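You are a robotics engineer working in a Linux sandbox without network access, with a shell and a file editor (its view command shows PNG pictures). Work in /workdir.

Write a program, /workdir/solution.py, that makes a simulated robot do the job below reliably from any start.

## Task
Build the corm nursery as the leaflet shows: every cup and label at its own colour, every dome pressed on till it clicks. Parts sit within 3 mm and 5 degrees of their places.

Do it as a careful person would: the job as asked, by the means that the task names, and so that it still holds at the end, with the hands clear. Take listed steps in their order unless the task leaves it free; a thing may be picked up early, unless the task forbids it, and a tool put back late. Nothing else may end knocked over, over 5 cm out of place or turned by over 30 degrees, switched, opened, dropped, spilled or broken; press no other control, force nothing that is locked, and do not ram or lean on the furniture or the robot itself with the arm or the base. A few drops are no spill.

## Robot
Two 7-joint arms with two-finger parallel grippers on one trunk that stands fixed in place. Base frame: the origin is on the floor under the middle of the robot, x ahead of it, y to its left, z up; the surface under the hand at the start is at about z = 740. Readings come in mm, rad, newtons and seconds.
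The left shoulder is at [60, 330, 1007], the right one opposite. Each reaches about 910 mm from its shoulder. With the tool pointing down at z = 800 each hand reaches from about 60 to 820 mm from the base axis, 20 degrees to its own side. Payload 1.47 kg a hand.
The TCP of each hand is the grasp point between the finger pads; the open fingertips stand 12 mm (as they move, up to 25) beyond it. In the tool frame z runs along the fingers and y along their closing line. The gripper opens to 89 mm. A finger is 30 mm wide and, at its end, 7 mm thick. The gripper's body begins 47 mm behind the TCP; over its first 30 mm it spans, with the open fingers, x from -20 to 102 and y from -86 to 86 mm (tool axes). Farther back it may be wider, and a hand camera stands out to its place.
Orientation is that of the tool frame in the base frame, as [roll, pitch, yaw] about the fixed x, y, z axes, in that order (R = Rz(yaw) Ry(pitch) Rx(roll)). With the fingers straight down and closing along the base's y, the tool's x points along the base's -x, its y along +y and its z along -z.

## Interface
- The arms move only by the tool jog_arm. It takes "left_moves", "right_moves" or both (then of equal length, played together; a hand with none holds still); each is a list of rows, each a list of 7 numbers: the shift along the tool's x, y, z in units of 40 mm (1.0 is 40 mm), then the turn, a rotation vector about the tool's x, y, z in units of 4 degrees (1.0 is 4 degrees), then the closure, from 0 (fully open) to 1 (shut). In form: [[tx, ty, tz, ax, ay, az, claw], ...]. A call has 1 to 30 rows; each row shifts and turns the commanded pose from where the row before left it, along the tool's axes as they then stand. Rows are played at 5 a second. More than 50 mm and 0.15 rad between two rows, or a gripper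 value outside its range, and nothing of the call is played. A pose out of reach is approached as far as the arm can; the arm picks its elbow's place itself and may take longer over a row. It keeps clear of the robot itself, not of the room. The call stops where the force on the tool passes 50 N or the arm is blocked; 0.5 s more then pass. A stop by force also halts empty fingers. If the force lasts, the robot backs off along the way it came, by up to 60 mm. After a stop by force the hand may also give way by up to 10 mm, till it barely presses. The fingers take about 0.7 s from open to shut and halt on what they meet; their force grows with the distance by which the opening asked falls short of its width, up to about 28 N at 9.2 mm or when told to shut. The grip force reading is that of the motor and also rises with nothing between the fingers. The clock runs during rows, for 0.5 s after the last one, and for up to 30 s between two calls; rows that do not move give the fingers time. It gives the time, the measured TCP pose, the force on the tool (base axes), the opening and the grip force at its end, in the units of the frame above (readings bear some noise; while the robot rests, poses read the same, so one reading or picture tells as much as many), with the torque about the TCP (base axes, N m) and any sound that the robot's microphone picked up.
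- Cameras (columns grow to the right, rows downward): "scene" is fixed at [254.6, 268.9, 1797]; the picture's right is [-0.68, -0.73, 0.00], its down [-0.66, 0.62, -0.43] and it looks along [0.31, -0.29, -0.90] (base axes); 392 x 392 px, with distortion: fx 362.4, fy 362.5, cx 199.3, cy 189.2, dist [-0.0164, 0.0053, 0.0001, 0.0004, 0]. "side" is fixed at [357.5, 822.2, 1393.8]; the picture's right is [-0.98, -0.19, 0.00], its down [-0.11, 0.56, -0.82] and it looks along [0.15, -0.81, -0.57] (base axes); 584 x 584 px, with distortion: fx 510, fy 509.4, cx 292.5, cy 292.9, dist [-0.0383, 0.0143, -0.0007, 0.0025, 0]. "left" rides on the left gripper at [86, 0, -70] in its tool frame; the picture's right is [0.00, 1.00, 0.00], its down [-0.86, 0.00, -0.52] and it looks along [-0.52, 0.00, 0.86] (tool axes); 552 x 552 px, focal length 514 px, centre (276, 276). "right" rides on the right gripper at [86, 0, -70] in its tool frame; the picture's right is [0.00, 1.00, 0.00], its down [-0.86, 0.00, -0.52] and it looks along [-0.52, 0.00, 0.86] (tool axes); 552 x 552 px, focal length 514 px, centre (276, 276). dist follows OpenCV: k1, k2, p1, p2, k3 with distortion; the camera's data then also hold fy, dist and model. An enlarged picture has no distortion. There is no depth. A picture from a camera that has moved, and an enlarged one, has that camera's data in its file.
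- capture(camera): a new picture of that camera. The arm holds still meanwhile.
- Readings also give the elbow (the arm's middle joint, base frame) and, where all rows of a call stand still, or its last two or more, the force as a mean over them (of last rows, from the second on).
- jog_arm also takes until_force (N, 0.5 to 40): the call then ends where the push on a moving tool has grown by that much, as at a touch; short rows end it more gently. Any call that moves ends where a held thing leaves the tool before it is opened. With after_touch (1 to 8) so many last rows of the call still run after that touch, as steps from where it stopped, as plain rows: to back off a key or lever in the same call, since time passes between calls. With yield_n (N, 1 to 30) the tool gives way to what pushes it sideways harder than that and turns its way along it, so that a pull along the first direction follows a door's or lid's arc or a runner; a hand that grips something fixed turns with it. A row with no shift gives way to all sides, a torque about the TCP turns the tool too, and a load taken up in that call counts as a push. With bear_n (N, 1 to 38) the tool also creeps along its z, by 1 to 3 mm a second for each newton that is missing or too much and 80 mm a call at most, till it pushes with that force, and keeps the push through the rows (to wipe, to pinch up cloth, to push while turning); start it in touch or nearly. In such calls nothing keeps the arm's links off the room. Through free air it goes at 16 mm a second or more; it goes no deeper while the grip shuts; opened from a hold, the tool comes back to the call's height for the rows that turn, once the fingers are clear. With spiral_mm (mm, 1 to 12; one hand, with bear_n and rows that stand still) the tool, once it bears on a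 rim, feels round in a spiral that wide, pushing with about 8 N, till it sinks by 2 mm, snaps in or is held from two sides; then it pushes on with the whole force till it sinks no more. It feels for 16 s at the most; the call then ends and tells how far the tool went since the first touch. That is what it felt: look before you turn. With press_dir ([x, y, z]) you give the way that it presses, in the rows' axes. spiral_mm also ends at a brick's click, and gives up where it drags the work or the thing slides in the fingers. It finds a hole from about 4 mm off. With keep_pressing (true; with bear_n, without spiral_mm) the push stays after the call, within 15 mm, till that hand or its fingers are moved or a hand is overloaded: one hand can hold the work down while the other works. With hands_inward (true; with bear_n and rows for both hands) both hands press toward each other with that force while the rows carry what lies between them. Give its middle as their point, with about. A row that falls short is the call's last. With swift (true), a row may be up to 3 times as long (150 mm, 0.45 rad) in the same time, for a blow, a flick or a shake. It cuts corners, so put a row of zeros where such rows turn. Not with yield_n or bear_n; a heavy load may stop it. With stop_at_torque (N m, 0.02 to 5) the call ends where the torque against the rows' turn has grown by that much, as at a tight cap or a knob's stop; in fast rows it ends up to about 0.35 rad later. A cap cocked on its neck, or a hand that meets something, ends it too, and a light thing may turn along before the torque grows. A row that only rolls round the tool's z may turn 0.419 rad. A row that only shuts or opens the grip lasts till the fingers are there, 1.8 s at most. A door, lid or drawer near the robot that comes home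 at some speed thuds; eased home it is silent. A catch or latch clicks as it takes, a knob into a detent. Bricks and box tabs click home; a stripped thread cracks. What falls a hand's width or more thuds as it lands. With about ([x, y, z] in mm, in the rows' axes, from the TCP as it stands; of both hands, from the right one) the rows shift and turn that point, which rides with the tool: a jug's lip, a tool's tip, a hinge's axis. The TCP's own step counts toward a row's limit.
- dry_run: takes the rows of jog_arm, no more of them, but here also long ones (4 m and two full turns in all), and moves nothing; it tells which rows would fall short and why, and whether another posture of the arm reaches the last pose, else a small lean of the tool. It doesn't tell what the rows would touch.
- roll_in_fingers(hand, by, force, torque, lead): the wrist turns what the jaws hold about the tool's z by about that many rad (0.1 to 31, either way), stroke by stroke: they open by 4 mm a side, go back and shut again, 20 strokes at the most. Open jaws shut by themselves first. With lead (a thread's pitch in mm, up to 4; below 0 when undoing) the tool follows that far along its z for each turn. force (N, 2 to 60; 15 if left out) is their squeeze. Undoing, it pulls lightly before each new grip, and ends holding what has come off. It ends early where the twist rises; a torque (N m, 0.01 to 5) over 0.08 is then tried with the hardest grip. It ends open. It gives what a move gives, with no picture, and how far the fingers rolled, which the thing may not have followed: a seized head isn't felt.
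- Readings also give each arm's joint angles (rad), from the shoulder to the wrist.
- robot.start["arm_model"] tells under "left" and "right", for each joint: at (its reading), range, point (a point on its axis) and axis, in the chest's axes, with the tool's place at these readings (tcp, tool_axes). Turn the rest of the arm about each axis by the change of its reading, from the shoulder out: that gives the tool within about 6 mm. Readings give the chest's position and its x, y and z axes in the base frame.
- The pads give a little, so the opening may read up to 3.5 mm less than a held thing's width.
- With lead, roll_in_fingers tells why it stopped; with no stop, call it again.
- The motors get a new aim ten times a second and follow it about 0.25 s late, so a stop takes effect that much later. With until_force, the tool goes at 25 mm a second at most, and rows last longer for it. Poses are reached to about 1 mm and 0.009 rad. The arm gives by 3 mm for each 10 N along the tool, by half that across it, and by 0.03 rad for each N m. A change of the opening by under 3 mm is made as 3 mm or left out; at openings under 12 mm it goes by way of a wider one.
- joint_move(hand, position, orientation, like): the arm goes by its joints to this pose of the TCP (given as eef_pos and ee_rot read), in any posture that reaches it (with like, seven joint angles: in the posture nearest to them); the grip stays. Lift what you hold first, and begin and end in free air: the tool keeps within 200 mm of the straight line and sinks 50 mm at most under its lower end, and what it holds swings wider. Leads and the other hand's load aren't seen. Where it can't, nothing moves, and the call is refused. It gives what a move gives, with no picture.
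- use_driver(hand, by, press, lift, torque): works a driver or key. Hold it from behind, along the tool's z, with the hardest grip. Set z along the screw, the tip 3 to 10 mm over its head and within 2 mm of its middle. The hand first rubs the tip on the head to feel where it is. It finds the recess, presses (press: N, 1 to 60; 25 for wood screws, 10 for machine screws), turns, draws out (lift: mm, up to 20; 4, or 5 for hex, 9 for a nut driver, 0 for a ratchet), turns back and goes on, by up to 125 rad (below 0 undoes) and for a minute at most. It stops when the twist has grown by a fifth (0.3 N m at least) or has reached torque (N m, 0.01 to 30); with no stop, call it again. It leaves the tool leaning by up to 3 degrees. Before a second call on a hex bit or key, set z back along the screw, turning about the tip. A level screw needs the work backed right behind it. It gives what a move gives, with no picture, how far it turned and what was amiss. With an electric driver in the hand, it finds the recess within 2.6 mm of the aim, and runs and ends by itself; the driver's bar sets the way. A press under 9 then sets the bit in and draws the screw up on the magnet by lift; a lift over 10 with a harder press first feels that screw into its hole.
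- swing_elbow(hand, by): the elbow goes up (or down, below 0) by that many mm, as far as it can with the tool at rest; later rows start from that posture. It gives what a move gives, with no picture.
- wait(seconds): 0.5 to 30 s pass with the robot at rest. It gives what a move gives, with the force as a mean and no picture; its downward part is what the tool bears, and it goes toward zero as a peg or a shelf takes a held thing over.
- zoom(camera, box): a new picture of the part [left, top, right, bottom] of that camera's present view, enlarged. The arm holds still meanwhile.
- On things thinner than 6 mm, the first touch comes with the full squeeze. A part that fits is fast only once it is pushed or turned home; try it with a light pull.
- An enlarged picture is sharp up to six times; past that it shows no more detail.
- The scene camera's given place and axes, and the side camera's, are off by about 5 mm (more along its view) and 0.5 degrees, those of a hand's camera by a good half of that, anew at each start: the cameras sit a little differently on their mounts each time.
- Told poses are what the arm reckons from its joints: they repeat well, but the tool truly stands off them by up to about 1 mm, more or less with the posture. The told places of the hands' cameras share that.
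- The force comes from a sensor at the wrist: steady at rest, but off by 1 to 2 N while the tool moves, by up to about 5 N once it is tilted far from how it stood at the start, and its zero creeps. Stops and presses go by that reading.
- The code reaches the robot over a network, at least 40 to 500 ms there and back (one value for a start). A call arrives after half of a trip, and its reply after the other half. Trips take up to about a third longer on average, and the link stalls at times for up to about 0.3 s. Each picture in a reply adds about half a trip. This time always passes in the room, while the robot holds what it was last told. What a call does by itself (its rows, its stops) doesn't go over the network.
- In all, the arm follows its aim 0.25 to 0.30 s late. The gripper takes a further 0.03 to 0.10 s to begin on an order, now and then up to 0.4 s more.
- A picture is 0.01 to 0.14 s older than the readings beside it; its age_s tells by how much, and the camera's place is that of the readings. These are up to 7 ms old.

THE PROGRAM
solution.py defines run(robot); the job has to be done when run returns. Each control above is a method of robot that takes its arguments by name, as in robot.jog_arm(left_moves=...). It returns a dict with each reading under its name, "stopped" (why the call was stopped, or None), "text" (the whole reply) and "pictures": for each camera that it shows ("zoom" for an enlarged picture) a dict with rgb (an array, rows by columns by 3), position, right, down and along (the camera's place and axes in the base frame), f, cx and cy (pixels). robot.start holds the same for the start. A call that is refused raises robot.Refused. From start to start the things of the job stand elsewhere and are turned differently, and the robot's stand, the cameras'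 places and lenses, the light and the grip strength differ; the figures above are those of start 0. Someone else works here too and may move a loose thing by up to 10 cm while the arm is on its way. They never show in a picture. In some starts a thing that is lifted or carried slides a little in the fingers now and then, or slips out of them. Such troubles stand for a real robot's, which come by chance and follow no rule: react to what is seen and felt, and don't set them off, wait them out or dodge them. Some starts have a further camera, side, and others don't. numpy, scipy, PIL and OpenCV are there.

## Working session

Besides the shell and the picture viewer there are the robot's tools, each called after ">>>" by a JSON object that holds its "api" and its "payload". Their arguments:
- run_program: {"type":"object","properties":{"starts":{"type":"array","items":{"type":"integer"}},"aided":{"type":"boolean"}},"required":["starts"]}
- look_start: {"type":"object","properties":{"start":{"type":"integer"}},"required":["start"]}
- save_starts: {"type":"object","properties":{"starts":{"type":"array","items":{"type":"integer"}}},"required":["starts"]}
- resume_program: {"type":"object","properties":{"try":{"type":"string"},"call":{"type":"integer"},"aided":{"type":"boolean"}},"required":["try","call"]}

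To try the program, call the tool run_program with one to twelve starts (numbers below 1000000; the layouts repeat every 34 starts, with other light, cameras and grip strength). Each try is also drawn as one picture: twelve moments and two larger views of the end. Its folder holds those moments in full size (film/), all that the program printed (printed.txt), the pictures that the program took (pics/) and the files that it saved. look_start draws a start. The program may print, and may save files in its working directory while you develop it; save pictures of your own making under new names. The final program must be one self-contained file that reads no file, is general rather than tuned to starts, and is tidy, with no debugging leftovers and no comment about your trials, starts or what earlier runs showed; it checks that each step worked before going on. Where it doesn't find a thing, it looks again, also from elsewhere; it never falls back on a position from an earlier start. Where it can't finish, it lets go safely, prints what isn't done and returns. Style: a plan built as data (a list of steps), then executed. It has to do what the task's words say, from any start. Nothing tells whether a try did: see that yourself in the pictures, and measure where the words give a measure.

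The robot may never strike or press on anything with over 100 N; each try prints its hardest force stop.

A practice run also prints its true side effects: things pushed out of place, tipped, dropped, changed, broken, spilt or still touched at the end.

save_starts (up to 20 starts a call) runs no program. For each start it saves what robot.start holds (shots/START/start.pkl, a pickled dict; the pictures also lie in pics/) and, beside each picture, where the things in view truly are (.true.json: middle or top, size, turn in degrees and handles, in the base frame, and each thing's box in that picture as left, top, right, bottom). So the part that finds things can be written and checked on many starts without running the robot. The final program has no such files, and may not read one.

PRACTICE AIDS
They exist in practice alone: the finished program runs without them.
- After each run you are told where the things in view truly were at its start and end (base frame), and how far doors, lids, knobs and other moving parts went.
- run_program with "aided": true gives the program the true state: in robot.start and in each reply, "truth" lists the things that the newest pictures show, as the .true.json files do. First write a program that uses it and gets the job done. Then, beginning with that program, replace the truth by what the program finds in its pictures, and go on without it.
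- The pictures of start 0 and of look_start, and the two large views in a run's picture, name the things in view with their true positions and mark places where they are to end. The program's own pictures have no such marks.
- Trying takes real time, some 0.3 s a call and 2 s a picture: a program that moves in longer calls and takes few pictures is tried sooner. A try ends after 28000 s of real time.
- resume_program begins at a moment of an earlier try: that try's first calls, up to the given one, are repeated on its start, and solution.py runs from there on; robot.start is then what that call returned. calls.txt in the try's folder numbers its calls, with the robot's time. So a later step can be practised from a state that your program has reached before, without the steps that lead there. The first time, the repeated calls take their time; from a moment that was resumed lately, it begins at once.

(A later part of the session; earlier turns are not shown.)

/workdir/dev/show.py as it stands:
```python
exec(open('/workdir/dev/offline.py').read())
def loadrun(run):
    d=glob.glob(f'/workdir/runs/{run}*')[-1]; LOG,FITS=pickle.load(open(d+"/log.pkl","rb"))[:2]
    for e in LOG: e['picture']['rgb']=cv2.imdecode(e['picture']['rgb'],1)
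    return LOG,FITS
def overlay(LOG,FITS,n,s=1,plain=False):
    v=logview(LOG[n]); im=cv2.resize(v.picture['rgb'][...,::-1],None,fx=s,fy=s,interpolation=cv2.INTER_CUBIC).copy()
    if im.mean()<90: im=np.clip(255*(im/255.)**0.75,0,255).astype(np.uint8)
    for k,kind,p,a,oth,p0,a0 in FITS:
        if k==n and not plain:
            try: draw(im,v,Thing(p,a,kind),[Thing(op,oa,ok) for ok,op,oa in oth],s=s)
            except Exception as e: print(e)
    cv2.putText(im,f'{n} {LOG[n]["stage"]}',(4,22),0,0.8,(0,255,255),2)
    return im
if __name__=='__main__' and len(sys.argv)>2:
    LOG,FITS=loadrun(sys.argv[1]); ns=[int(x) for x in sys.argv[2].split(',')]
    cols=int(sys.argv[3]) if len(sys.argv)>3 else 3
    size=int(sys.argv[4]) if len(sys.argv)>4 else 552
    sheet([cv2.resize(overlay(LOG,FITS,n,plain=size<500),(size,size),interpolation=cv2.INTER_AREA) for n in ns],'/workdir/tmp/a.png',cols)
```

```bash
cd /workdir; for s in 35 71 44 51 54 40; do echo == $s; cat runs/046_start$s/printed.txt | cut -c1-150; done; grep -n "!!\|pop\|thud\|TOSS\|DROP" runs/046_start71/dbg.txt | cut -c1-200 | head -30
```

```text
== 35
leg 2 on its peg: the left arm was stopped: stopped in row 13 (left hand): the held thing left the tool; the commanded pose is now the measured one
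dome on purple cup 2 pressed till it clicks: the dome doesn't show on its cup
dome on purple cup 2 pressed till it clicks: the dome doesn't show on its cup
white label in its socket: test toss 0
white cup 3 in its ring: a cup wasn't found
white cup 3 in its ring: a cup wasn't found
white cup 3 in its ring: a cup wasn't found
white cup 3 in its ring: a cup wasn't found
white cup 3 in its ring: a cup wasn't found
white cup 3 in its ring: a cup wasn't found
Not done: white cup 3 in its ring; dome on white cup 2; dome on white cup 3; dome on purple cup 2; white label in its socket; purple label in its sock
== 71
white label in its socket: test toss 2
white cup 1 in its ring: a dome was heard to come loose
purple cup 2 in its ring: a cup wasn't found
purple cup 2 in its ring: a cup wasn't found
purple cup 2 in its ring: a cup wasn't found
purple cup 2 in its ring: a cup wasn't found
purple cup 2 in its ring: a cup wasn't found
purple cup 2 in its ring: a cup wasn't found
Not done: purple cup 2 in its ring; dome on purple cup 2; dome on white cup 1 pressed till it clicks; dome on white cup 2 pressed till it clicks; dome
== 44
white label in its socket: test toss 0
white cup 1 in its ring: a cup wasn't found
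white cup 1 in its ring: a cup wasn't found
white cup 1 in its ring: a cup wasn't found
white cup 1 in its ring: a cup wasn't found
white cup 1 in its ring: a cup wasn't found
white cup 1 in its ring: a cup wasn't found
Not done: white cup 1 in its ring; dome on white cup 1; white label in its socket; purple label in its socket; look over the finished nursery
== 51
dome on purple cup 3 pressed till it clicks: the dome doesn't show on its cup
white label in its socket: test toss 2
white cup 3 in its ring: the left arm fell short
white cup 3 in its ring: the left arm fell short
white cup 3 in its ring: the left arm fell short
white cup 3 in its ring: the left arm fell short
white cup 3 in its ring: the left arm fell short
white cup 3 in its ring: the left arm fell short
while clearing the hands: the left arm fell short
Not done: white cup 3 in its ring; dome on white cup 3; white label in its socket; purple label in its socket; look over the finished nursery
== 54
white cup 1 in its ring: the cup isn't where it was
white label in its socket: test toss 1
purple cup 2 in its ring: a dome was heard to come loose
white label in its socket: test drop
white label in its socket: the right arm fell short
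white label in its socket: the right arm fell short
white label in its socket: the right arm fell short
white label in its socket: the right arm fell short
Not done: white label in its socket; purple label in its socket; look over the finished nursery
== 40
white label in its socket: test toss 2
purple cup 2 in its ring: the hand met something on its way to the capped cup
purple cup 2 in its ring: the capped cup had to be laid down another way round
purple cup 2 in its ring: a dome was heard to come loose
dome on white cup 3 pressed till it clicks: the dome doesn't show on its cup
white cup 3 in its ring: a dome was heard to come loose
dome on white cup 1 pressed till it clicks: the dome doesn't show on its cup
white label in its socket: test drop
purple label in its socket: test drop
purple label in its socket: the label had to be laid down another way round
purple label in its socket: the fingers didn't close on the label
purple label in its socket: the label had to be laid down another way round
purple label in its socket: the label had to be laid down another way round
The nursery is built.
519:TOSS (468.8 -26.9 825.2 yaw -92.7 lean 25.1)
521:    t982 5r  (461.5 -73.3 1004.1 yaw 5.6 lean 25.3) off [-0.3  0.1 -0.7] F [-0.8, -0.6, -0.4] op 33.5 ['heard: pop'][0.5 -0.2 -0.0 2.2 0.5 0.9 0.1]
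653:!! search: a cup wasn't found
685:!! search: a cup wasn't found
718:!! search: a cup wasn't found
750:!! search: a cup wasn't found
782:!! search: a cup wasn't found
814:!! search: a cup wasn't found
```

```bash
cd /workdir; sed -n 519,690p runs/046_start71/dbg.txt | sed 's/ off \[[^]]*\]//; s/ q\[.*//' | cut -c1-190 | grep -v "^  look"
```

```text
TOSS (468.8 -26.9 825.2 yaw -92.7 lean 25.1)
    t980 3r  (461.4 -73.1 925.0 yaw 5.6 lean 25.3) F [-0.7, -0.7, -0.3] op 33.5 
    t982 5r  (461.5 -73.3 1004.1 yaw 5.6 lean 25.3) F [-0.8, -0.6, -0.4] op 33.5 ['heard: pop'][0.5 -0.2 -0.0 2.2 0.5 0.9 0.1]
empty_hands 
    t984 3r  (521.1 619.2 1109.6 yaw 20.1 lean 0.1) F [-0.8, -0.1, 0.1] op 8.1 
    t985 3r  (521.1 619.2 1109.6 yaw 20.1 lean 0.1) F [-0.9, -0.2, 0.1] op 8.1 
    t988 3r  (461.5 -73.2 1004.2 yaw 5.6 lean 25.3) F [-0.8, -0.6, -0.4] op 41.6 
    t989 3r  (461.7 -72.9 1020.2 yaw 5.6 lean 25.3) F [-0.8, -0.6, -0.4] op 41.6 
scan 
    t993 3r  (520.2 620.1 1109.7 yaw 20.1 lean 0.1) F [-0.9, -0.2, -0.3] op 88.8 
    t998 3r  (415.4 330.6 1154.7 yaw -0.4 lean 21.2) F [-0.6, -0.6, 0.2] op 88.8 
    t1006 3r  (681.3 329.5 1145.0 yaw 0.3 lean 30.1) F [-0.7, -0.2, 0.4] op 88.8 
    t1012 3r  (670.6 50.3 1146.3 yaw -0.2 lean 30.0) F [-0.9, -0.3, 0.3] op 88.8 
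    t1019 3r  (413.8 49.3 1153.9 yaw 0.0 lean 20.9) F [-1.0, -0.4, 0.5] op 88.8 
    t1027 3r  (520.0 -620.0 1110.1 yaw -20.0 lean 0.2) F [-0.6, -0.6, -0.3] op 88.8 
    t1028 3r  (519.2 -621.9 1111.1 yaw -20.0 lean 0.2) F [-0.4, -0.7, -0.3] op 88.8 
    t1034 3r  (414.5 -330.4 1153.8 yaw -0.1 lean 21.5) F [-0.6, -0.3, -0.5] op 88.8 
    t1040 3r  (679.8 -330.1 1146.3 yaw 0.1 lean 30.2) F [-0.5, -0.5, -0.7] op 88.8 
    t1045 3r  (670.6 -50.9 1145.9 yaw -0.2 lean 29.9) F [-0.5, -0.3, -0.5] op 88.8 
take_stock 
base 425,-10 0.71; stand 623,412 0.75; labelw 593,418 0.75; labelp 652,407 0.59
inspect 
    t1054 3r  (414.6 -49.6 1153.4 yaw -0.3 lean 21.2) F [-0.6, -0.7, -0.6] op 88.8 
    fit v86+ deck (424.1 -9.2 777.0 yaw -93.5 lean 0.0) d [-0.3 -0.   0. ] r [0. 0. 0.] m 0.69
    fit v86+ dome (454.9 -100.9 794.3 yaw -93.5 lean 0.2) d [-0.3  0.4  0.3] r [ 0.2 -0.   0. ] m 0.69
    fit v86+ dome (462.9 38.5 793.9 yaw -93.5 lean 0.5) d [-0.2  0.  -0.1] r [-0.4  0.2 -0. ] m 0.75
    fit v86+ dome (383.3 -96.2 794.0 yaw -93.5 lean 0.6) d [ 0.6 -0.   0. ] r [ 0.5 -0.4 -0. ] m 0.65
    fit v86+ dome (388.3 -26.4 795.3 yaw -93.5 lean 0.3) d [ 0.7 -0.1  1.3] r [-0.1 -0.3 -0. ] m 0.68
    fit v86+ dome (394.0 43.2 794.1 yaw -93.5 lean 1.4) d [0.7 0.3 0.1] r [ 0.7 -1.3  0. ] m 0.24
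    DOES NOT HOLD
    t1075 3r  (489.6 45.3 1020.4 yaw 41.5 lean 0.2) F [-0.7, -0.5, -0.5] op 88.8 
    t1081 3r  (519.7 620.7 1110.7 yaw 20.1 lean 0.1) F [-0.9, -0.2, -0.1] op 88.8 
    fit v90+ dome (392.3 42.0 793.3 yaw -93.5 lean 0.4) d [-0.3  0.4 -0.7] r [-0.2  0.4  0. ] m 0.19
    DOES NOT HOLD
    fit v86+ cup (393.5 41.1 753.0 yaw -93.5 lean 0.3) d [ 0.2  0.3 -0. ] r [-0.1  0.2 -0. ] m 0.23
    DOES NOT HOLD
    fit v94+ cup (389.6 43.3 752.5 yaw -93.5 lean 0.1) d [-0.3  0.4 -0.5] r [ 0.1  0.  -0. ] m 0.16
    DOES NOT HOLD
    fit v86+ deck (424.1 -9.3 777.3 yaw -93.5 lean 0.3) d [ 0.  -0.1  0.3] r [0.2 0.2 0. ] m 0.61
search ['cup', 'white']
   hints [(472, -36, 828, 0.26), (396, 38, 804, 0.2), (626, -502, 762, 0.25)]
    t1133 3r  (520.5 -620.4 1110.0 yaw -20.0 lean 0.5) F [-0.7, -0.4, -0.3] op 88.8 
   hints [(338, 124, 762, 0.48), (474, -38, 816, 0.19)]
   pose from [474. -38. 816.] 17s
    fit v98+ cup (462.1 -28.3 784.9 yaw -134.9 lean 6.4) d [-11.9   9.7 -31.1] r [   7.5    3.1 -134.7] m 0.51
   pose from [474. -38. 816.] 19s
    fit v98+ capped cup (459.3 -31.1 753.6 yaw 140.6 lean 0.0) d [-14.7   6.9 -62.4] r [  0.    0.  140.6] m 0.88
search ['cup', 'white']
   hints [(396, 38, 804, 0.2), (626, -502, 762, 0.25), (720, 574, 762, 0.2)]
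    t1190 3r  (520.0 620.8 1109.5 yaw 19.9 lean 0.5) F [-0.7, -0.3, -0.4] op 88.8 
   hints [(394, 38, 804, 0.41)]
   pose from [394.  38. 804.] 20s
    fit v102+ cup (391.2 33.3 774.9 yaw 86.1 lean 37.7) d [ -2.8  -4.7 -29.1] r [-28.2  30.2  82.8] m 0.61
   pose from [394.  38. 804.] 22s
    fit v102+ capped cup (391.2 33.1 774.4 yaw 86.4 lean 38.1) d [ -2.8  -4.9 -29.6] r [-28.6  30.5  82.9] m 0.78
choose_way ['white cup 1 in its ring']
  right cost 0.7 (391.2 33.1 774.4 yaw 86.4 lean 38.1) pick (395.4 100.8 861.0 yaw 86.4 lean 38.1) direct
steady ['white cup 1 in its ring']
   steadies []
choose_way ['white cup 1 in its ring']
  right cost 0.7 (391.2 33.1 774.4 yaw 86.4 lean 38.1) pick (395.4 100.8 861.0 yaw 86.4 lean 38.1) direct
pick 
    t1247 3r  (520.4 -619.7 1109.7 yaw -19.7 lean 0.3) F [-0.5, -0.1, -0.3] op 88.8 
    fit v106 capped cup (390.3 34.6 774.4 yaw 86.4 lean 38.1) d [ 0.3 -0.3 -0. ] r [-0. -0.  0.] m 0.48
    t1254 3r  (395.0 102.6 906.1 yaw 86.3 lean 38.1) F [-0.6, -0.2, -0.2] op 34.1 
    t1257 10r unti5.0 (394.0 103.2 861.0 yaw 86.3 lean 38.2) F [-0.5, -0.2, -0.4] op 34.1 
    t1259 3r  (394.6 102.6 861.3 yaw 86.3 lean 38.1) F [-0.7, 0.1, -0.3] op 16.0 
put 
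    fit v107 capped cup (368.6 40.8 822.5 yaw 7.0 lean 0.7) d [-0.6  0.2  0.7] r [-0.2 -0.5 -0. ] m 0.88
    fit v107 capped cup (368.5 40.9 821.7 yaw 7.0 lean 0.4) d [ 0.3  0.2 -0.5] r [-0.2 -0.2  0. ] m 0.90
    fit v107 deck (424.1 -8.9 777.0 yaw -93.4 lean 0.0) d [-0.  -0.2  0. ] r [ 0.   0.  -0.3] m 0.78
    t1267 3r  (390.9 42.6 932.9 yaw 6.9 lean 0.6) F [-0.7, 0.0, -0.9] op 16.0 
    t1269 8r unti5.0 (391.8 43.0 897.1 yaw 6.9 lean 0.6) F [-0.6, -0.2, -0.9] op 16.0 
    t1270 3r  (390.4 43.0 897.7 yaw 6.9 lean 0.6) F [-0.5, -0.1, -0.8] op 16.0 
    t1275 20r unti4.0 (391.1 43.2 863.7 yaw 6.9 lean 0.6) F [-0.5, 0.0, 0.1] op 16.0 ['touch']
    t1278 10r bear5 (391.7 43.9 863.8 yaw 6.8 lean 0.6) F [-2.3, -1.8, 5.3] op 16.0 
    t1279 lean 1.5 (390.7 42.7 863.8 yaw 6.9 lean 0.6) push [0.  0.3 0.9]
    t1281 3r  (390.7 42.7 863.8 yaw 6.9 lean 0.6) F [-0.6, 0.1, -0.3] op 33.5 
    fit v108 capped cup (391.0 43.3 753.5 yaw -93.4 lean 0.1) d [-0.2  0.2  0.5] r [0.  0.1 0. ] m 0.78
empty_hands 
scan 
    t1293 3r  (519.5 620.9 1109.7 yaw 19.9 lean 0.1) F [-0.7, -0.1, -0.1] op 88.8 
    t1298 3r  (414.8 329.9 1154.1 yaw -0.1 lean 21.1) F [-0.2, -0.4, 0.4] op 88.8 
    t1304 3r  (679.5 330.6 1146.7 yaw 0.1 lean 30.0) F [-0.7, -0.4, 0.2] op 88.8 
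    t1309 3r  (669.9 50.7 1146.4 yaw 0.1 lean 30.0) F [-0.3, -0.2, 0.2] op 88.8 
    t1314 3r  (414.9 49.8 1153.7 yaw 0.0 lean 20.9) F [-0.2, -0.5, 0.5] op 88.8 
    t1322 3r  (520.5 -619.8 1110.0 yaw -20.0 lean 0.1) F [-0.6, -0.2, -0.6] op 88.8 
    t1327 3r  (415.5 -330.7 1154.2 yaw 0.1 lean 21.2) F [-0.6, 0.0, -0.7] op 88.8 
    t1334 3r  (680.5 -329.9 1147.2 yaw 0.4 lean 30.3) F [-0.6, 0.1, -0.8] op 88.8 
    t1339 3r  (670.5 -50.7 1146.5 yaw -0.0 lean 30.3) F [-0.5, -0.1, -0.9] op 88.8 
take_stock 
base 426,-9 0.74; stand 623,412 0.75; labelw 593,418 0.74; labelp 651,406 0.73
inspect 
    t1348 3r  (414.8 -49.8 1153.6 yaw 0.0 lean 21.0) F [-0.6, 0.0, -0.7] op 88.8 
    fit v117+ deck (424.3 -8.4 777.0 yaw -93.6 lean 0.0) d [-0.6  0.2  0. ] r [ 0. -0. -0.] m 0.75
    fit v117+ dome (391.1 42.9 794.7 yaw -93.6 lean 0.4) d [ 0.2 -0.2  0.7] r [-0.4  0.1  0. ] m 0.64
    fit v117+ dome (455.0 -100.4 794.0 yaw -93.6 lean 0.4) d [-0.3  0.2  0. ] r [ 0.4 -0.1 -0. ] m 0.75
    fit v117+ dome (463.2 39.0 794.1 yaw -93.6 lean 0.4) d [-0.1 -0.2  0.1] r [-0.2  0.3 -0. ] m 0.76
    fit v117+ dome (383.5 -95.7 794.1 yaw -93.6 lean 0.4) d [0.1 0.3 0.1] r [ 0.3 -0.3 -0. ] m 0.66
    fit v117+ dome (388.6 -25.8 795.2 yaw -93.6 lean 0.3) d [0.2 0.3 1.2] r [ 0.1 -0.2  0. ] m 0.72
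    fit v117+ deck (424.3 -8.5 777.1 yaw -93.6 lean 0.1) d [-0.7 -0.   0.1] r [ 0.1 -0.1  0. ] m 0.67
search ['cup', 'purple']
   hints []
!! search: a cup wasn't found
empty_hands 
scan 
    t1371 3r  (489.6 45.7 1019.9 yaw 41.1 lean 0.2) F [-0.7, -0.3, -0.5] op 88.8 
    t1378 3r  (519.4 620.6 1109.7 yaw 19.7 lean 0.0) F [-0.3, -0.5, 0.4] op 88.8 
    t1383 3r  (415.3 330.3 1154.4 yaw 0.4 lean 21.0) F [-0.3, -0.5, 0.3] op 88.8 
    t1389 3r  (680.0 330.1 1145.8 yaw 0.1 lean 30.1) F [0.1, -0.2, 0.7] op 88.8 
    t1394 3r  (670.6 50.2 1146.7 yaw 0.0 lean 30.1) F [0.1, -0.3, 0.8] op 88.8 
    t1399 3r  (415.6 49.4 1153.8 yaw -0.2 lean 20.8) F [-0.1, -0.3, 0.4] op 88.8 
    t1406 3r  (520.2 -619.8 1109.2 yaw -20.2 lean 0.1) F [-0.6, -0.2, -0.7] op 88.8 
    t1412 3r  (414.4 -330.4 1154.4 yaw -0.0 lean 21.0) F [-0.3, 0.0, -0.7] op 88.8 
    t1418 3r  (680.0 -330.4 1145.9 yaw -0.1 lean 30.1) F [-0.6, 0.0, -0.7] op 88.8 
    t1423 3r  (670.6 -50.2 1146.0 yaw 0.0 lean 29.9) F [-0.4, 0.0, -0.7] op 88.8 
take_stock 
base 426,-10 0.75; stand 623,411 0.80; labelw 593,418 0.75; labelp 651,406 0.60
inspect 
    t1433 3r  (414.8 -50.3 1153.9 yaw -0.0 lean 21.1) F [-0.3, 0.1, -0.7] op 88.8 
    fit v129+ deck (424.5 -8.5 777.0 yaw -93.6 lean 0.0) d [-0.3  0.2  0. ] r [ 0.  -0.   0.1] m 0.74
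    fit v129+ dome (391.4 42.7 794.4 yaw -93.6 lean 0.5) d [ 0.4 -0.3  0.4] r [-0.5 -0.  -0. ] m 0.67
    fit v129+ dome (455.2 -100.5 793.8 yaw -93.6 lean 0.5) d [-0.3  0.  -0.2] r [ 0.5 -0.1 -0. ] m 0.73
    fit v129+ dome (463.5 39.0 794.0 yaw -93.6 lean 0.2) d [-0.1 -0.2 -0. ] r [ 0.   0.2 -0. ] m 0.76
    fit v129+ dome (383.6 -95.9 793.8 yaw -93.6 lean 0.5) d [-0.   0.2 -0.2] r [ 0.3 -0.4 -0. ] m 0.66
    fit v129+ dome (389.1 -25.9 795.1 yaw -93.6 lean 0.7) d [0.4 0.3 1.1] r [ 0.2 -0.7 -0. ] m 0.72
    fit v129+ deck (424.6 -8.5 777.1 yaw -93.6 lean 0.3) d [-0.6 -0.   0.1] r [ 0.  -0.3 -0. ] m 0.67
search ['cup', 'purple']
   hints []
!! search: a cup wasn't found
empty_hands 
scan 
    t1456 3r  (489.4 46.3 1020.4 yaw 41.4 lean 0.2) F [-0.5, -0.1, -0.5] op 88.8 
    t1462 3r  (519.0 621.1 1110.3 yaw 19.9 lean 0.1) F [0.2, -0.2, 0.0] op 88.8 
    t1468 3r  (414.6 329.7 1153.9 yaw 0.1 lean 21.1) F [0.4, -0.5, 0.9] op 88.8 
```

```bash
cd /workdir; n=$(grep -n "TOSS" runs/046_start35/dbg.txt | cut -d: -f1); tail -n +$n runs/046_start35/dbg.txt | sed 's/ off \[[^]]*\]//; s/ q\[.*//' | cut -c1-190 | grep -v "^  look\|^    t[0-9]* 3r.*1[01][0-9][0-9]\.[0-9] yaw" | head -90
```

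```text
TOSS (435.5 111.7 783.1 yaw 162.9 lean 35.0)
    t1548 3r  (457.5 170.7 873.1 yaw -8.8 lean 35.0) F [-0.5, 0.5, 0.3] op 33.6 ['heard: pop, thud'][0.2 0.1 -0.1 2.3 0.7 1.1 -0.4]
empty_hands 
    t1551 3r  (457.7 170.4 952.8 yaw -8.8 lean 35.0) F [-0.6, 0.6, 0.2] op 41.5 ['heard: pop, pop'][0.2 -0.0 -0.1 2.2 0.6 1.2 -0.3]
scan 
take_stock 
base 514,62 0.82; stand 629,411 0.60; labelw 602,412 0.75; labelp 662,410 0.61
inspect 
    fit v153+ deck (513.8 63.3 777.0 yaw 163.6 lean 0.0) d [-0.5  0.2  0. ] r [-0.  0. -0.] m 0.76
    fit v153+ dome (482.4 36.6 793.3 yaw 163.6 lean 1.2) d [ 0.   0.2 -0.7] r [-0.9 -0.9  0. ] m 0.28
    DOES NOT HOLD
posture left [-1.7 0.5 2.3 2.4 -0.6 0.6 0.4] -> [0.6 0.1 0.1 1.8 -0.2 1.2 1.5] True None
    fit v157+ dome (484.7 33.6 793.0 yaw 163.6 lean 0.7) d [ 0.3 -0.1 -1. ] r [-0.5 -0.4  0. ] m 0.27
    DOES NOT HOLD
    fit v153+ dome (552.1 14.5 793.8 yaw 163.6 lean 0.1) d [-0.2 -0.1 -0.2] r [ 0.1  0.  -0. ] m 0.77
    fit v153+ dome (416.8 54.4 794.2 yaw 163.6 lean 0.2) d [0.1 0.2 0.2] r [-0.1 -0.2  0. ] m 0.73
    fit v153+ dome (505.1 104.6 793.7 yaw 163.6 lean 1.1) d [ 0.3  0.5 -0.3] r [ 0.8 -0.7  0. ] m 0.39
    DOES NOT HOLD
    fit v161+ dome (505.1 104.3 792.9 yaw 163.6 lean 0.3) d [-0.4  0.2 -1.1] r [ 0.2  0.2 -0. ] m 0.33
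    DOES NOT HOLD
    fit v153+ dome (571.9 83.3 794.0 yaw 163.6 lean 0.2) d [-0.   0.3  0. ] r [-0.  -0.1  0. ] m 0.71
    fit v153+ cup (484.2 33.3 752.5 yaw 163.6 lean 0.5) d [-0.3 -0.1 -0.5] r [-0.2  0.4  0. ] m 0.55
    fit v153+ cup (504.9 104.6 753.0 yaw 163.6 lean 0.4) d [ 0.1  0.1 -0. ] r [0.2 0.3 0. ] m 0.83
    fit v153+ deck (513.8 63.3 777.1 yaw 163.6 lean 0.1) d [-0.   0.   0.1] r [-0.1  0.   0. ] m 0.72
search ['cup', 'white']
   hints [(632, 370, 762, 0.5)]
   hints [(634, 372, 762, 0.73), (662, 542, 762, 0.53), (660, 460, 840, 0.16)]
   pose from [634. 372. 762.] 17s
    fit v165+ cup (637.9 380.4 796.1 yaw 79.3 lean 151.3) d [ 3.9  8.4 34.1] r [122.2 101.3 -31.3] m 0.40
   pose from [634. 372. 762.] 20s
    fit v165+ capped cup (622.7 424.5 781.6 yaw 100.9 lean 106.2) d [-11.3  52.5  19.6] r [ 71.7  86.9 -53.8] m 0.31
!! search: a cup wasn't found
empty_hands 
scan 
take_stock 
base 514,64 0.84; stand 629,411 0.57; labelw 602,412 0.73; labelp 662,410 0.63
inspect 
    fit v177+ deck (513.8 63.5 777.0 yaw 163.6 lean 0.0) d [-0.2  0.8  0. ] r [ 0.  0. -0.] m 0.68
    fit v177+ dome (552.2 14.1 793.7 yaw 163.6 lean 0.2) d [ 0.   0.  -0.3] r [-0.1  0.2  0. ] m 0.69
    fit v177+ dome (417.2 54.5 794.8 yaw 163.6 lean 0.0) d [-0.1  0.1  0.8] r [-0. -0.  0.] m 0.66
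    fit v177+ dome (571.8 83.1 793.5 yaw 163.6 lean 0.2) d [-0.1 -0.1 -0.5] r [0.2 0.1 0. ] m 0.67
    fit v177+ cup (484.1 32.7 752.6 yaw 163.6 lean 0.9) d [-0.3  0.1 -0.4] r [-0.7  0.6  0. ] m 0.49
    fit v177+ cup (505.5 104.8 753.5 yaw 163.6 lean 0.4) d [-0.3  0.1  0.5] r [ 0.3 -0.3 -0. ] m 0.77
    fit v177+ deck (513.9 63.5 777.1 yaw 163.6 lean 0.3) d [0.1 0.6 0.1] r [ 0.1  0.2 -0. ] m 0.64
search ['cup', 'white']
   hints [(632, 370, 762, 0.49)]
   hints [(632, 372, 762, 0.73), (662, 542, 762, 0.53), (658, 460, 840, 0.16)]
   pose from [632. 372. 762.] 18s
    fit v181+ cup (641.1 384.5 790.9 yaw 72.7 lean 140.7) d [ 9.1 12.5 28.9] r [121.5  89.4 -43.4] m 0.39
   pose from [632. 372. 762.] 22s
    fit v181+ capped cup (630.5 428.0 773.3 yaw 93.8 lean 97.4) d [-1.5 56.  11.3] r [ 71.7  76.6 -63. ] m 0.29
!! search: a cup wasn't found
empty_hands 
scan 
take_stock 
base 514,63 0.85; stand 629,411 0.57; labelw 602,412 0.77; labelp 662,410 0.61
inspect 
    fit v193+ deck (513.4 63.3 777.0 yaw 163.6 lean 0.0) d [-0.3  0.7  0. ] r [-0. -0. -0.] m 0.71
    fit v193+ dome (552.4 13.8 793.6 yaw 163.6 lean 0.4) d [ 0.5 -0.9 -0.4] r [-0.3 -0.3 -0. ] m 0.69
    fit v193+ dome (416.4 54.3 794.4 yaw 163.6 lean 0.0) d [0.2 0.1 0.4] r [ 0. -0.  0.] m 0.69
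    fit v193+ dome (571.8 83.2 793.3 yaw 163.6 lean 0.1) d [ 0.2  0.2 -0.7] r [-0.1  0.1 -0. ] m 0.69
    fit v193+ cup (483.6 33.4 751.6 yaw 163.6 lean 0.6) d [-0.4 -0.  -1.4] r [0.1 0.6 0. ] m 0.51
    fit v193+ cup (505.2 104.5 752.8 yaw 163.6 lean 0.5) d [-0.2 -0.  -0.2] r [ 0.  -0.5 -0. ] m 0.76
    fit v193+ deck (513.4 63.3 777.3 yaw 163.6 lean 0.4) d [-0.7  0.7  0.3] r [-0.4  0.1 -0. ] m 0.66
search ['cup', 'white']
   hints [(632, 370, 762, 0.48)]
   hints [(632, 372, 762, 0.73), (660, 544, 762, 0.54), (658, 460, 840, 0.17)]
   pose from [632. 372. 762.] 18s
    fit v197+ cup (639.5 384.1 791.6 yaw 77.0 lean 143.1) d [ 7.5 12.1 29.6] r [119.1  94.7 -39.7] m 0.37
   pose from [632. 372. 762.] 23s
    fit v197+ capped cup (619.7 426.7 761.6 yaw -76.7 lean 88.0) d [-12.3  54.7  -0.4] r [ 58.2  73.5 -60.2] m 0.31
!! search: a cup wasn't found
empty_hands 
scan 
take_stock 
base 514,64 0.86; stand 632,411 0.72; labelw 601,412 0.74; labelp 661,409 0.67
inspect 
    fit v209+ deck (513.8 63.0 777.0 yaw 163.5 lean 0.0) d [-0.6  0.3  0. ] r [-0.  0. -0.] m 0.77
    fit v209+ dome (552.1 14.3 793.7 yaw 163.5 lean 0.3) d [-0.2 -0.  -0.3] r [0.1 0.3 0. ] m 0.74
    fit v209+ dome (416.9 54.2 794.7 yaw 163.5 lean 0.2) d [0.2 0.2 0.7] r [-0.  -0.2 -0. ] m 0.71
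    fit v209+ dome (571.9 83.1 794.1 yaw 163.5 lean 0.0) d [-0.1 -0.2  0.1] r [ 0. -0. -0.] m 0.74
    fit v209+ cup (484.0 33.0 752.5 yaw 163.5 lean 0.7) d [-0.4 -0.2 -0.5] r [-0.4  0.6 -0. ] m 0.51
    fit v209+ cup (504.9 104.4 753.0 yaw 163.5 lean 0.5) d [ 0.   0.2 -0. ] r [0.2 0.4 0. ] m 0.84
    fit v209+ deck (513.9 63.0 777.3 yaw 163.5 lean 0.2) d [0.  0.  0.3] r [-0.2  0.1  0. ] m 0.72
search ['cup', 'white']
   hints [(632, 370, 762, 0.47)]
   hints [(634, 370, 762, 0.73), (660, 542, 762, 0.53), (660, 460, 837, 0.15)]
   pose from [634. 370. 762.] 14s
    fit v213+ cup (626.2 381.0 791.0 yaw 115.2 lean 145.5) d [-7.8 11.  29. ] r [ 79.8 125.8 -24.8] m 0.36
   pose from [634. 370. 762.] 17s
```

```bash
cd /workdir; n=$(grep -n "TOSS" runs/046_start51/dbg.txt | cut -d: -f1); tail -n +$n runs/046_start51/dbg.txt | cut -c1-260 | grep -v "^  look\|^    t[0-9]* 3r.*1[01][0-9][0-9]\.[0-9] yaw\|fit v[0-9]*+" | head -60
```

```text
TOSS (516.6 -11.1 824.7 yaw -93.5 lean 24.9)
    t1155 3r  (512.0 34.8 924.7 yaw -1.8 lean 25.0) off [ 0.2  0.4 -0.1] F [0.3, 0.7, -0.1] op 33.6 
empty_hands 
scan 
take_stock 
base 544,93 0.79; stand 486,472 0.81; labelw 460,486 0.66; labelp 513,459 0.71
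inspect 
search ['cup', 'white']
   hints [(210, -38, 762, 0.69)]
posture right [2.1 -0.9 -0.8 2.4 -0.5 1.4 -0.9] -> [1.1 -0.4 0.0 2.3 0.0 1.3 -0.0] True None
   hints [(200, -24, 762, 0.82)]
   pose from [200. -24. 762.] 17s
   pose from [200. -24. 762.] 20s
choose_way ['white cup 3 in its ring']
  left cost 51.5 (183.3 10.3 765.8 yaw 118.0 lean 90.2) pick (232.2 -81.7 781.2 yaw -62.0 lean 10.2) DETOUR rel 80 low 85.0 gap 18 aside 0.0
pick 
    fit v107 capped cup (183.9 9.0 765.8 yaw 117.9 lean 90.2) d [ 0.6 -0.6 -0. ] r [ 0.   0.  -0.1] m 0.80
    t1329 3r  (232.9 -82.7 826.9 yaw -62.0 lean 10.1) off [0.2 0.3 0.4] F [0.2, 0.6, -0.2] op 33.6 
    t1332 10r unti5.0 (233.2 -83.2 780.8 yaw -62.0 lean 10.1) off [ 0.4 -0.3 -0.6] F [0.3, 0.4, -0.2] op 33.6 
    t1334 3r  (233.2 -83.2 781.0 yaw -62.0 lean 10.1) off [ 0.4 -0.3 -0.4] F [0.4, 0.4, 0.1] op 16.0 
set_down 
    t1342 19r  (295.6 -83.8 871.5 yaw 25.1 lean 50.3) off [-23.1  -1.5  -1.2] F [0.1, 0.6, -0.6] op 16.0 ['left hand out of reach, approached as far as the arm can: row 7 (row 7: the arm would meet the other arm; short by 2.0 mm and 0.07 rad)'][1.3 0.3 0.1 2.0
    t1343 3r  (296.8 -83.8 870.2 yaw 25.1 lean 50.3) off [-21.9  -1.5  -2.5] F [0.3, 0.8, -0.5] op 16.0 ['left hand out of reach, approached as far as the arm can: row 1 (row 1: the arm would meet the other arm; short by 22.0 mm and 0.0 rad)'][1.3 0.3 0.1 2.0 
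!! set_down: the left arm fell short
empty_hands 
set_down 
posture left [1.3 0.1 0.2 1.9 -0.8 1.5 2.1] -> [1.3 0.1 0.2 1.9 -0.8 1.5 2.1] False None
posture left [1.3 0.1 0.2 1.9 -0.8 1.5 2.1] -> [-0.5 0.3 -0.0 1.3 0.0 1.6 -0.2] True None
    t1360 15r  (328.6 -26.8 923.4 yaw 43.4 lean 69.2) off [10.4 35.2 50.7] F [0.4, 0.4, -0.7] op 16.0 ['left hand out of reach, approached as far as the arm can: row 8 (row 8: the arm would meet the other arm; short by 8.0 mm and 0.017 rad)'][1.2 0.5 0.2 1.9 -
    t1361 4r  (328.5 -26.3 922.9 yaw 43.2 lean 69.1) off [10.3 35.7 50.2] F [0.3, 0.7, -0.8] op 16.0 ['left hand out of reach, approached as far as the arm can: row 1 (row 1: the arm would meet the other arm; short by 31.0 mm and 0.0 rad)'][1.2 0.5 0.2 1.9 -1.
!! set_down: the left arm fell short
empty_hands 
set_down 
    t1364 6r  (328.5 -26.3 923.0 yaw 43.2 lean 69.1) off [  0.   0. -97.] F [0.3, 0.6, -0.7] op 16.0 ['left hand out of reach, approached as far as the arm can: row 1 (row 1: the arm would meet the other arm; short by 24.0 mm and 0.0 rad)'][1.2 0.5 0.2 1.9 -1.
    t1365 6r  (328.5 -26.3 923.0 yaw 43.2 lean 69.1) off [  0.   0. -97.] F [0.4, 0.6, -0.6] op 16.0 ['left hand out of reach, approached as far as the arm can: row 1 (row 1: the arm would meet the other arm; short by 24.0 mm and 0.0 rad)'][1.2 0.5 0.2 1.9 -1.
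posture left [1.2 0.5 0.2 1.9 -1.0 1.8 2.5] -> [1.2 0.5 0.2 1.9 -1.0 1.8 2.5] False None
posture left [1.2 0.5 0.2 1.9 -1.0 1.8 2.5] -> [-0.5 0.3 -0.0 1.3 0.0 1.6 -0.2] True None
    t1377 15r  (328.0 -25.2 926.6 yaw 41.8 lean 68.7) off [ 9.9 36.7 53.9] F [0.0, 0.5, -0.9] op 16.0 ['left hand out of reach, approached as far as the arm can: row 8 (row 8: the arm would meet the other arm; short by 10.0 mm and 0.017 rad)'][1.1 0.4 0.4 1.9 
    t1378 5r  (327.8 -25.9 925.5 yaw 41.8 lean 68.6) off [ 9.7 36.  52.8] F [0.2, 0.6, -0.6] op 16.0 ['left hand out of reach, approached as far as the arm can: row 1 (row 1: the arm would meet the other arm; short by 21.0 mm and 0.0 rad)'][1.1 0.4 0.4 1.9 -1.
!! set_down: the left arm fell short
empty_hands 
set_down 
    t1381 5r  (327.8 -25.8 925.7 yaw 41.9 lean 68.6) off [  0.    0.1 -94.3] F [0.0, 0.7, -0.7] op 16.0 ['left hand out of reach, approached as far as the arm can: row 1 (row 1: the arm would meet the other arm; short by 31.0 mm and 0.0 rad)'][1.1 0.4 0.4 1.9 
    t1382 5r  (327.8 -25.8 925.7 yaw 41.9 lean 68.6) off [  0.    0.1 -94.3] F [0.0, 0.6, -0.6] op 16.0 ['left hand out of reach, approached as far as the arm can: row 1 (row 1: the arm would meet the other arm; short by 31.0 mm and 0.0 rad)'][1.1 0.4 0.4 1.9 
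posture left [1.1 0.4 0.4 1.9 -1.0 1.8 2.5] -> [1.1 0.4 0.4 1.9 -1.0 1.8 2.5] False None
posture left [1.1 0.4 0.4 1.9 -1.0 1.8 2.5] -> [-0.5 0.3 -0.0 1.3 0.0 1.6 -0.2] True None
    t1394 15r  (329.2 -26.7 926.8 yaw 40.1 lean 68.7) off [11.1 35.2 54.1] F [0.2, 0.7, -0.9] op 16.0 ['left hand out of reach, approached as far as the arm can: row 8 (row 8: the arm would meet the other arm; short by 9.0 mm and 0.017 rad)'][1.1 0.4 0.4 1.9 -
    t1395 5r  (329.0 -26.4 927.1 yaw 40.3 lean 68.8) off [10.9 35.5 54.4] F [0.3, 0.8, -0.8] op 16.0 ['left hand out of reach, approached as far as the arm can: row 1 (row 1: the arm would meet the other arm; short by 22.0 mm and 0.0 rad)'][1.1 0.4 0.4 1.9 -1.
!! set_down: the left arm fell short
empty_hands 
set_down 
    t1398 5r  (329.0 -26.4 927.1 yaw 40.3 lean 68.8) off [  0.    0.  -92.9] F [0.4, 0.8, -0.7] op 16.0 ['left hand out of reach, approached as far as the arm can: row 1 (row 1: the arm would meet the other arm; short by 31.0 mm and 0.0 rad)'][1.1 0.4 0.4 1.9 
    t1399 5r  (329.0 -26.4 927.1 yaw 40.3 lean 68.8) off [  0.    0.  -92.9] F [0.3, 0.8, -0.7] op 16.0 ['left hand out of reach, approached as far as the arm can: row 1 (row 1: the arm would meet the other arm; short by 31.0 mm and 0.0 rad)'][1.1 0.4 0.4 1.9 
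posture left [1.1 0.4 0.4 1.9 -1.0 1.8 2.5] -> [1.1 0.4 0.4 1.9 -1.0 1.8 2.5] False None
posture left [1.1 0.4 0.4 1.9 -1.0 1.8 2.5] -> [-0.5 0.3 -0.0 1.3 0.0 1.6 -0.2] True None
    t1411 15r  (326.1 -25.1 923.9 yaw 38.6 lean 68.9) off [ 8.1 36.7 51.2] F [0.1, 0.5, -0.9] op 16.0 ['left hand out of reach, approached as far as the arm can: row 8 (row 8: the arm would meet the other arm; short by 9.0 mm and 0.017 rad)'][1.1 0.4 0.4 2.0 -
    t1412 4r  (326.4 -24.4 924.3 yaw 38.6 lean 68.8) off [ 8.4 37.4 51.6] F [0.2, 0.7, -0.6] op 16.0 ['left hand out of reach, approached as far as the arm can: row 1 (row 1: the arm would meet the other arm; short by 32.0 mm and 0.0 rad)'][1.1 0.4 0.4 2.0 -1.
!! set_down: the left arm fell short
empty_hands 
set_down 
```

```bash
cd /workdir; n=$(grep -n "DROP" runs/046_start54/dbg.txt | cut -d: -f1); tail -n +$n runs/046_start54/dbg.txt | cut -c1-330 | grep -v "^  look\|^    t[0-9]* 3r.*1[01][0-9][0-9]\.[0-9] yaw.*op [0-9.]* $\|fit v[0-9]*+" | head -40; python3 dev/show.py 046_start35 153,154,155,156,165,166 3 450
```

```text
DROP label at (463.3 344.8 819.0 yaw 100.6 lean 0.3)
    t1682 3r  (463.7 344.6 901.4 yaw -79.4 lean 0.2) off [ 0.2 -0.2  0.1] F [-0.9, -0.1, -0.3] op 0.0 
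!! put: test drop
empty_hands 
    t1683 3r  (463.7 344.6 901.4 yaw -79.4 lean 0.2) off [ 0.2 -0.2  0.1] F [-0.9, 0.0, -0.3] op 7.9 
scan 
    t1689 lean 3.0 (526.7 -148.3 798.4 yaw -3.2 lean 60.4) push [ 0.1 -0.4 -0.2]
    t1695 3r  (526.3 -148.2 870.8 yaw -3.2 lean 60.4) off [ 0.3 -0.1  0.1] F [-0.2, 1.3, -0.6] op 0.0 
take_stock 
base 534,-7 0.78; stand 486,379 0.82; labelp 516,386 0.67
inspect 
search ['label', 'white']
   hints [(398, 366, 742, 0.53)]
   hints [(398, 366, 742, 0.67), (424, 522, 742, 0.62)]
   pose from [398. 366. 742.] 16s
choose_way ['white label in its socket']
  right cost 77.4 (453.7 375.8 773.3 yaw -80.1 lean 113.7) pick (388.6 364.5 767.2 yaw 9.9 lean 53.7) DETOUR rel 60 low 42 gap 18 aside 0.0
pick 
posture right [-0.5 0.3 -0.0 1.3 -0.0 1.6 -0.2] -> [-0.5 0.3 -0.0 1.3 -0.0 1.6 -0.2] False None
    t1849 19r  (401.1 277.7 902.9 yaw 7.0 lean 48.8) off [ 12.5 -86.8  90.7] F [0.2, 2.0, -1.1] op 88.9 ['right hand out of reach, approached as far as the arm can: row 10 (row 10: the arm would meet the other arm; short by 27.0 mm and 0.035 rad)'][-1.2 -0.9 2.1 1.6 -0.0 0.5 1.3]
    t1850 6r  (400.5 278.5 901.8 yaw 7.0 lean 48.8) off [ 11.9 -86.   89.6] F [0.2, 1.8, -1.2] op 88.9 ['right hand out of reach, approached as far as the arm can: row 1 (row 1: the arm would meet the other arm; short by 30.0 mm and 0.0 rad)'][-1.2 -0.9 2.1 1.6 -0.0 0.5 1.3]
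!! pick: the right arm fell short
empty_hands 
scan 
    t1851 6r  (400.3 278.3 908.0 yaw 7.0 lean 48.8) off [  -0.2   -0.2 -112. ] F [0.3, 2.1, -0.9] op 88.9 ['right hand out of reach, approached as far as the arm can: row 1 (row 1: the arm would meet the other arm; short by 23.0 mm and 0.0 rad)'][-1.2 -0.9 2.1 1.6 -0.0 0.6 1.3]
    t1852 6r  (400.1 279.1 907.9 yaw 7.0 lean 48.8) off [  -0.4    0.6 -112.1] F [0.4, 2.1, -1.0] op 88.9 ['right hand out of reach, approached as far as the arm can: row 1 (row 1: the arm would meet the other arm; short by 28.0 mm and 0.0 rad)'][-1.2 -0.9 2.1 1.6 -0.0 0.6 1.3]
posture right [-1.2 -0.9 2.1 1.6 -0.0 0.6 1.3] -> [-0.6 0.3 0.0 1.3 0.0 1.6 -0.2] True None
take_stock 
base 534,-7 0.79; stand 486,380 0.84; labelp 515,387 0.68
inspect 
search ['label', 'white']
   hints [(398, 366, 742, 0.53)]
   hints [(398, 368, 742, 0.67), (424, 520, 742, 0.62)]
   pose from [398. 368. 742.] 15s
choose_way ['white label in its socket']
  right cost 83.4 (453.5 375.7 773.9 yaw -80.2 lean 114.0) pick (388.5 364.3 767.2 yaw 10.0 lean 54.0) DETOUR rel 60 low 42 gap 18 aside 0.0
pick 
posture right [-0.5 0.3 -0.0 1.3 0.0 1.6 -0.2] -> [-0.5 0.3 -0.0 1.3 0.0 1.6 -0.2] False None
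    t2006 19r  (401.5 276.4 899.0 yaw 7.2 lean 49.0) off [ 13.  -87.9  86.8] F [0.0, 2.6, -1.1] op 88.9 ['right hand out of reach, approached as far as the arm can: row 10 (row 10: the arm would meet the other arm; short by 28.0 mm and 0.035 rad)'][-1.2 -0.9 2.1 1.6 -0.1 0.5 1.3]
    t2008 6r  (401.5 276.5 899.2 yaw 7.1 lean 49.0) off [ 13.  -87.8  87. ] F [0.2, 2.2, -0.8] op 88.9 ['right hand out of reach, approached as far as the arm can: row 1 (row 1: the arm would meet the other arm; short by 31.0 mm and 0.0 rad)'][-1.2 -0.9 2.1 1.6 -0.1 0.5 1.3]
```

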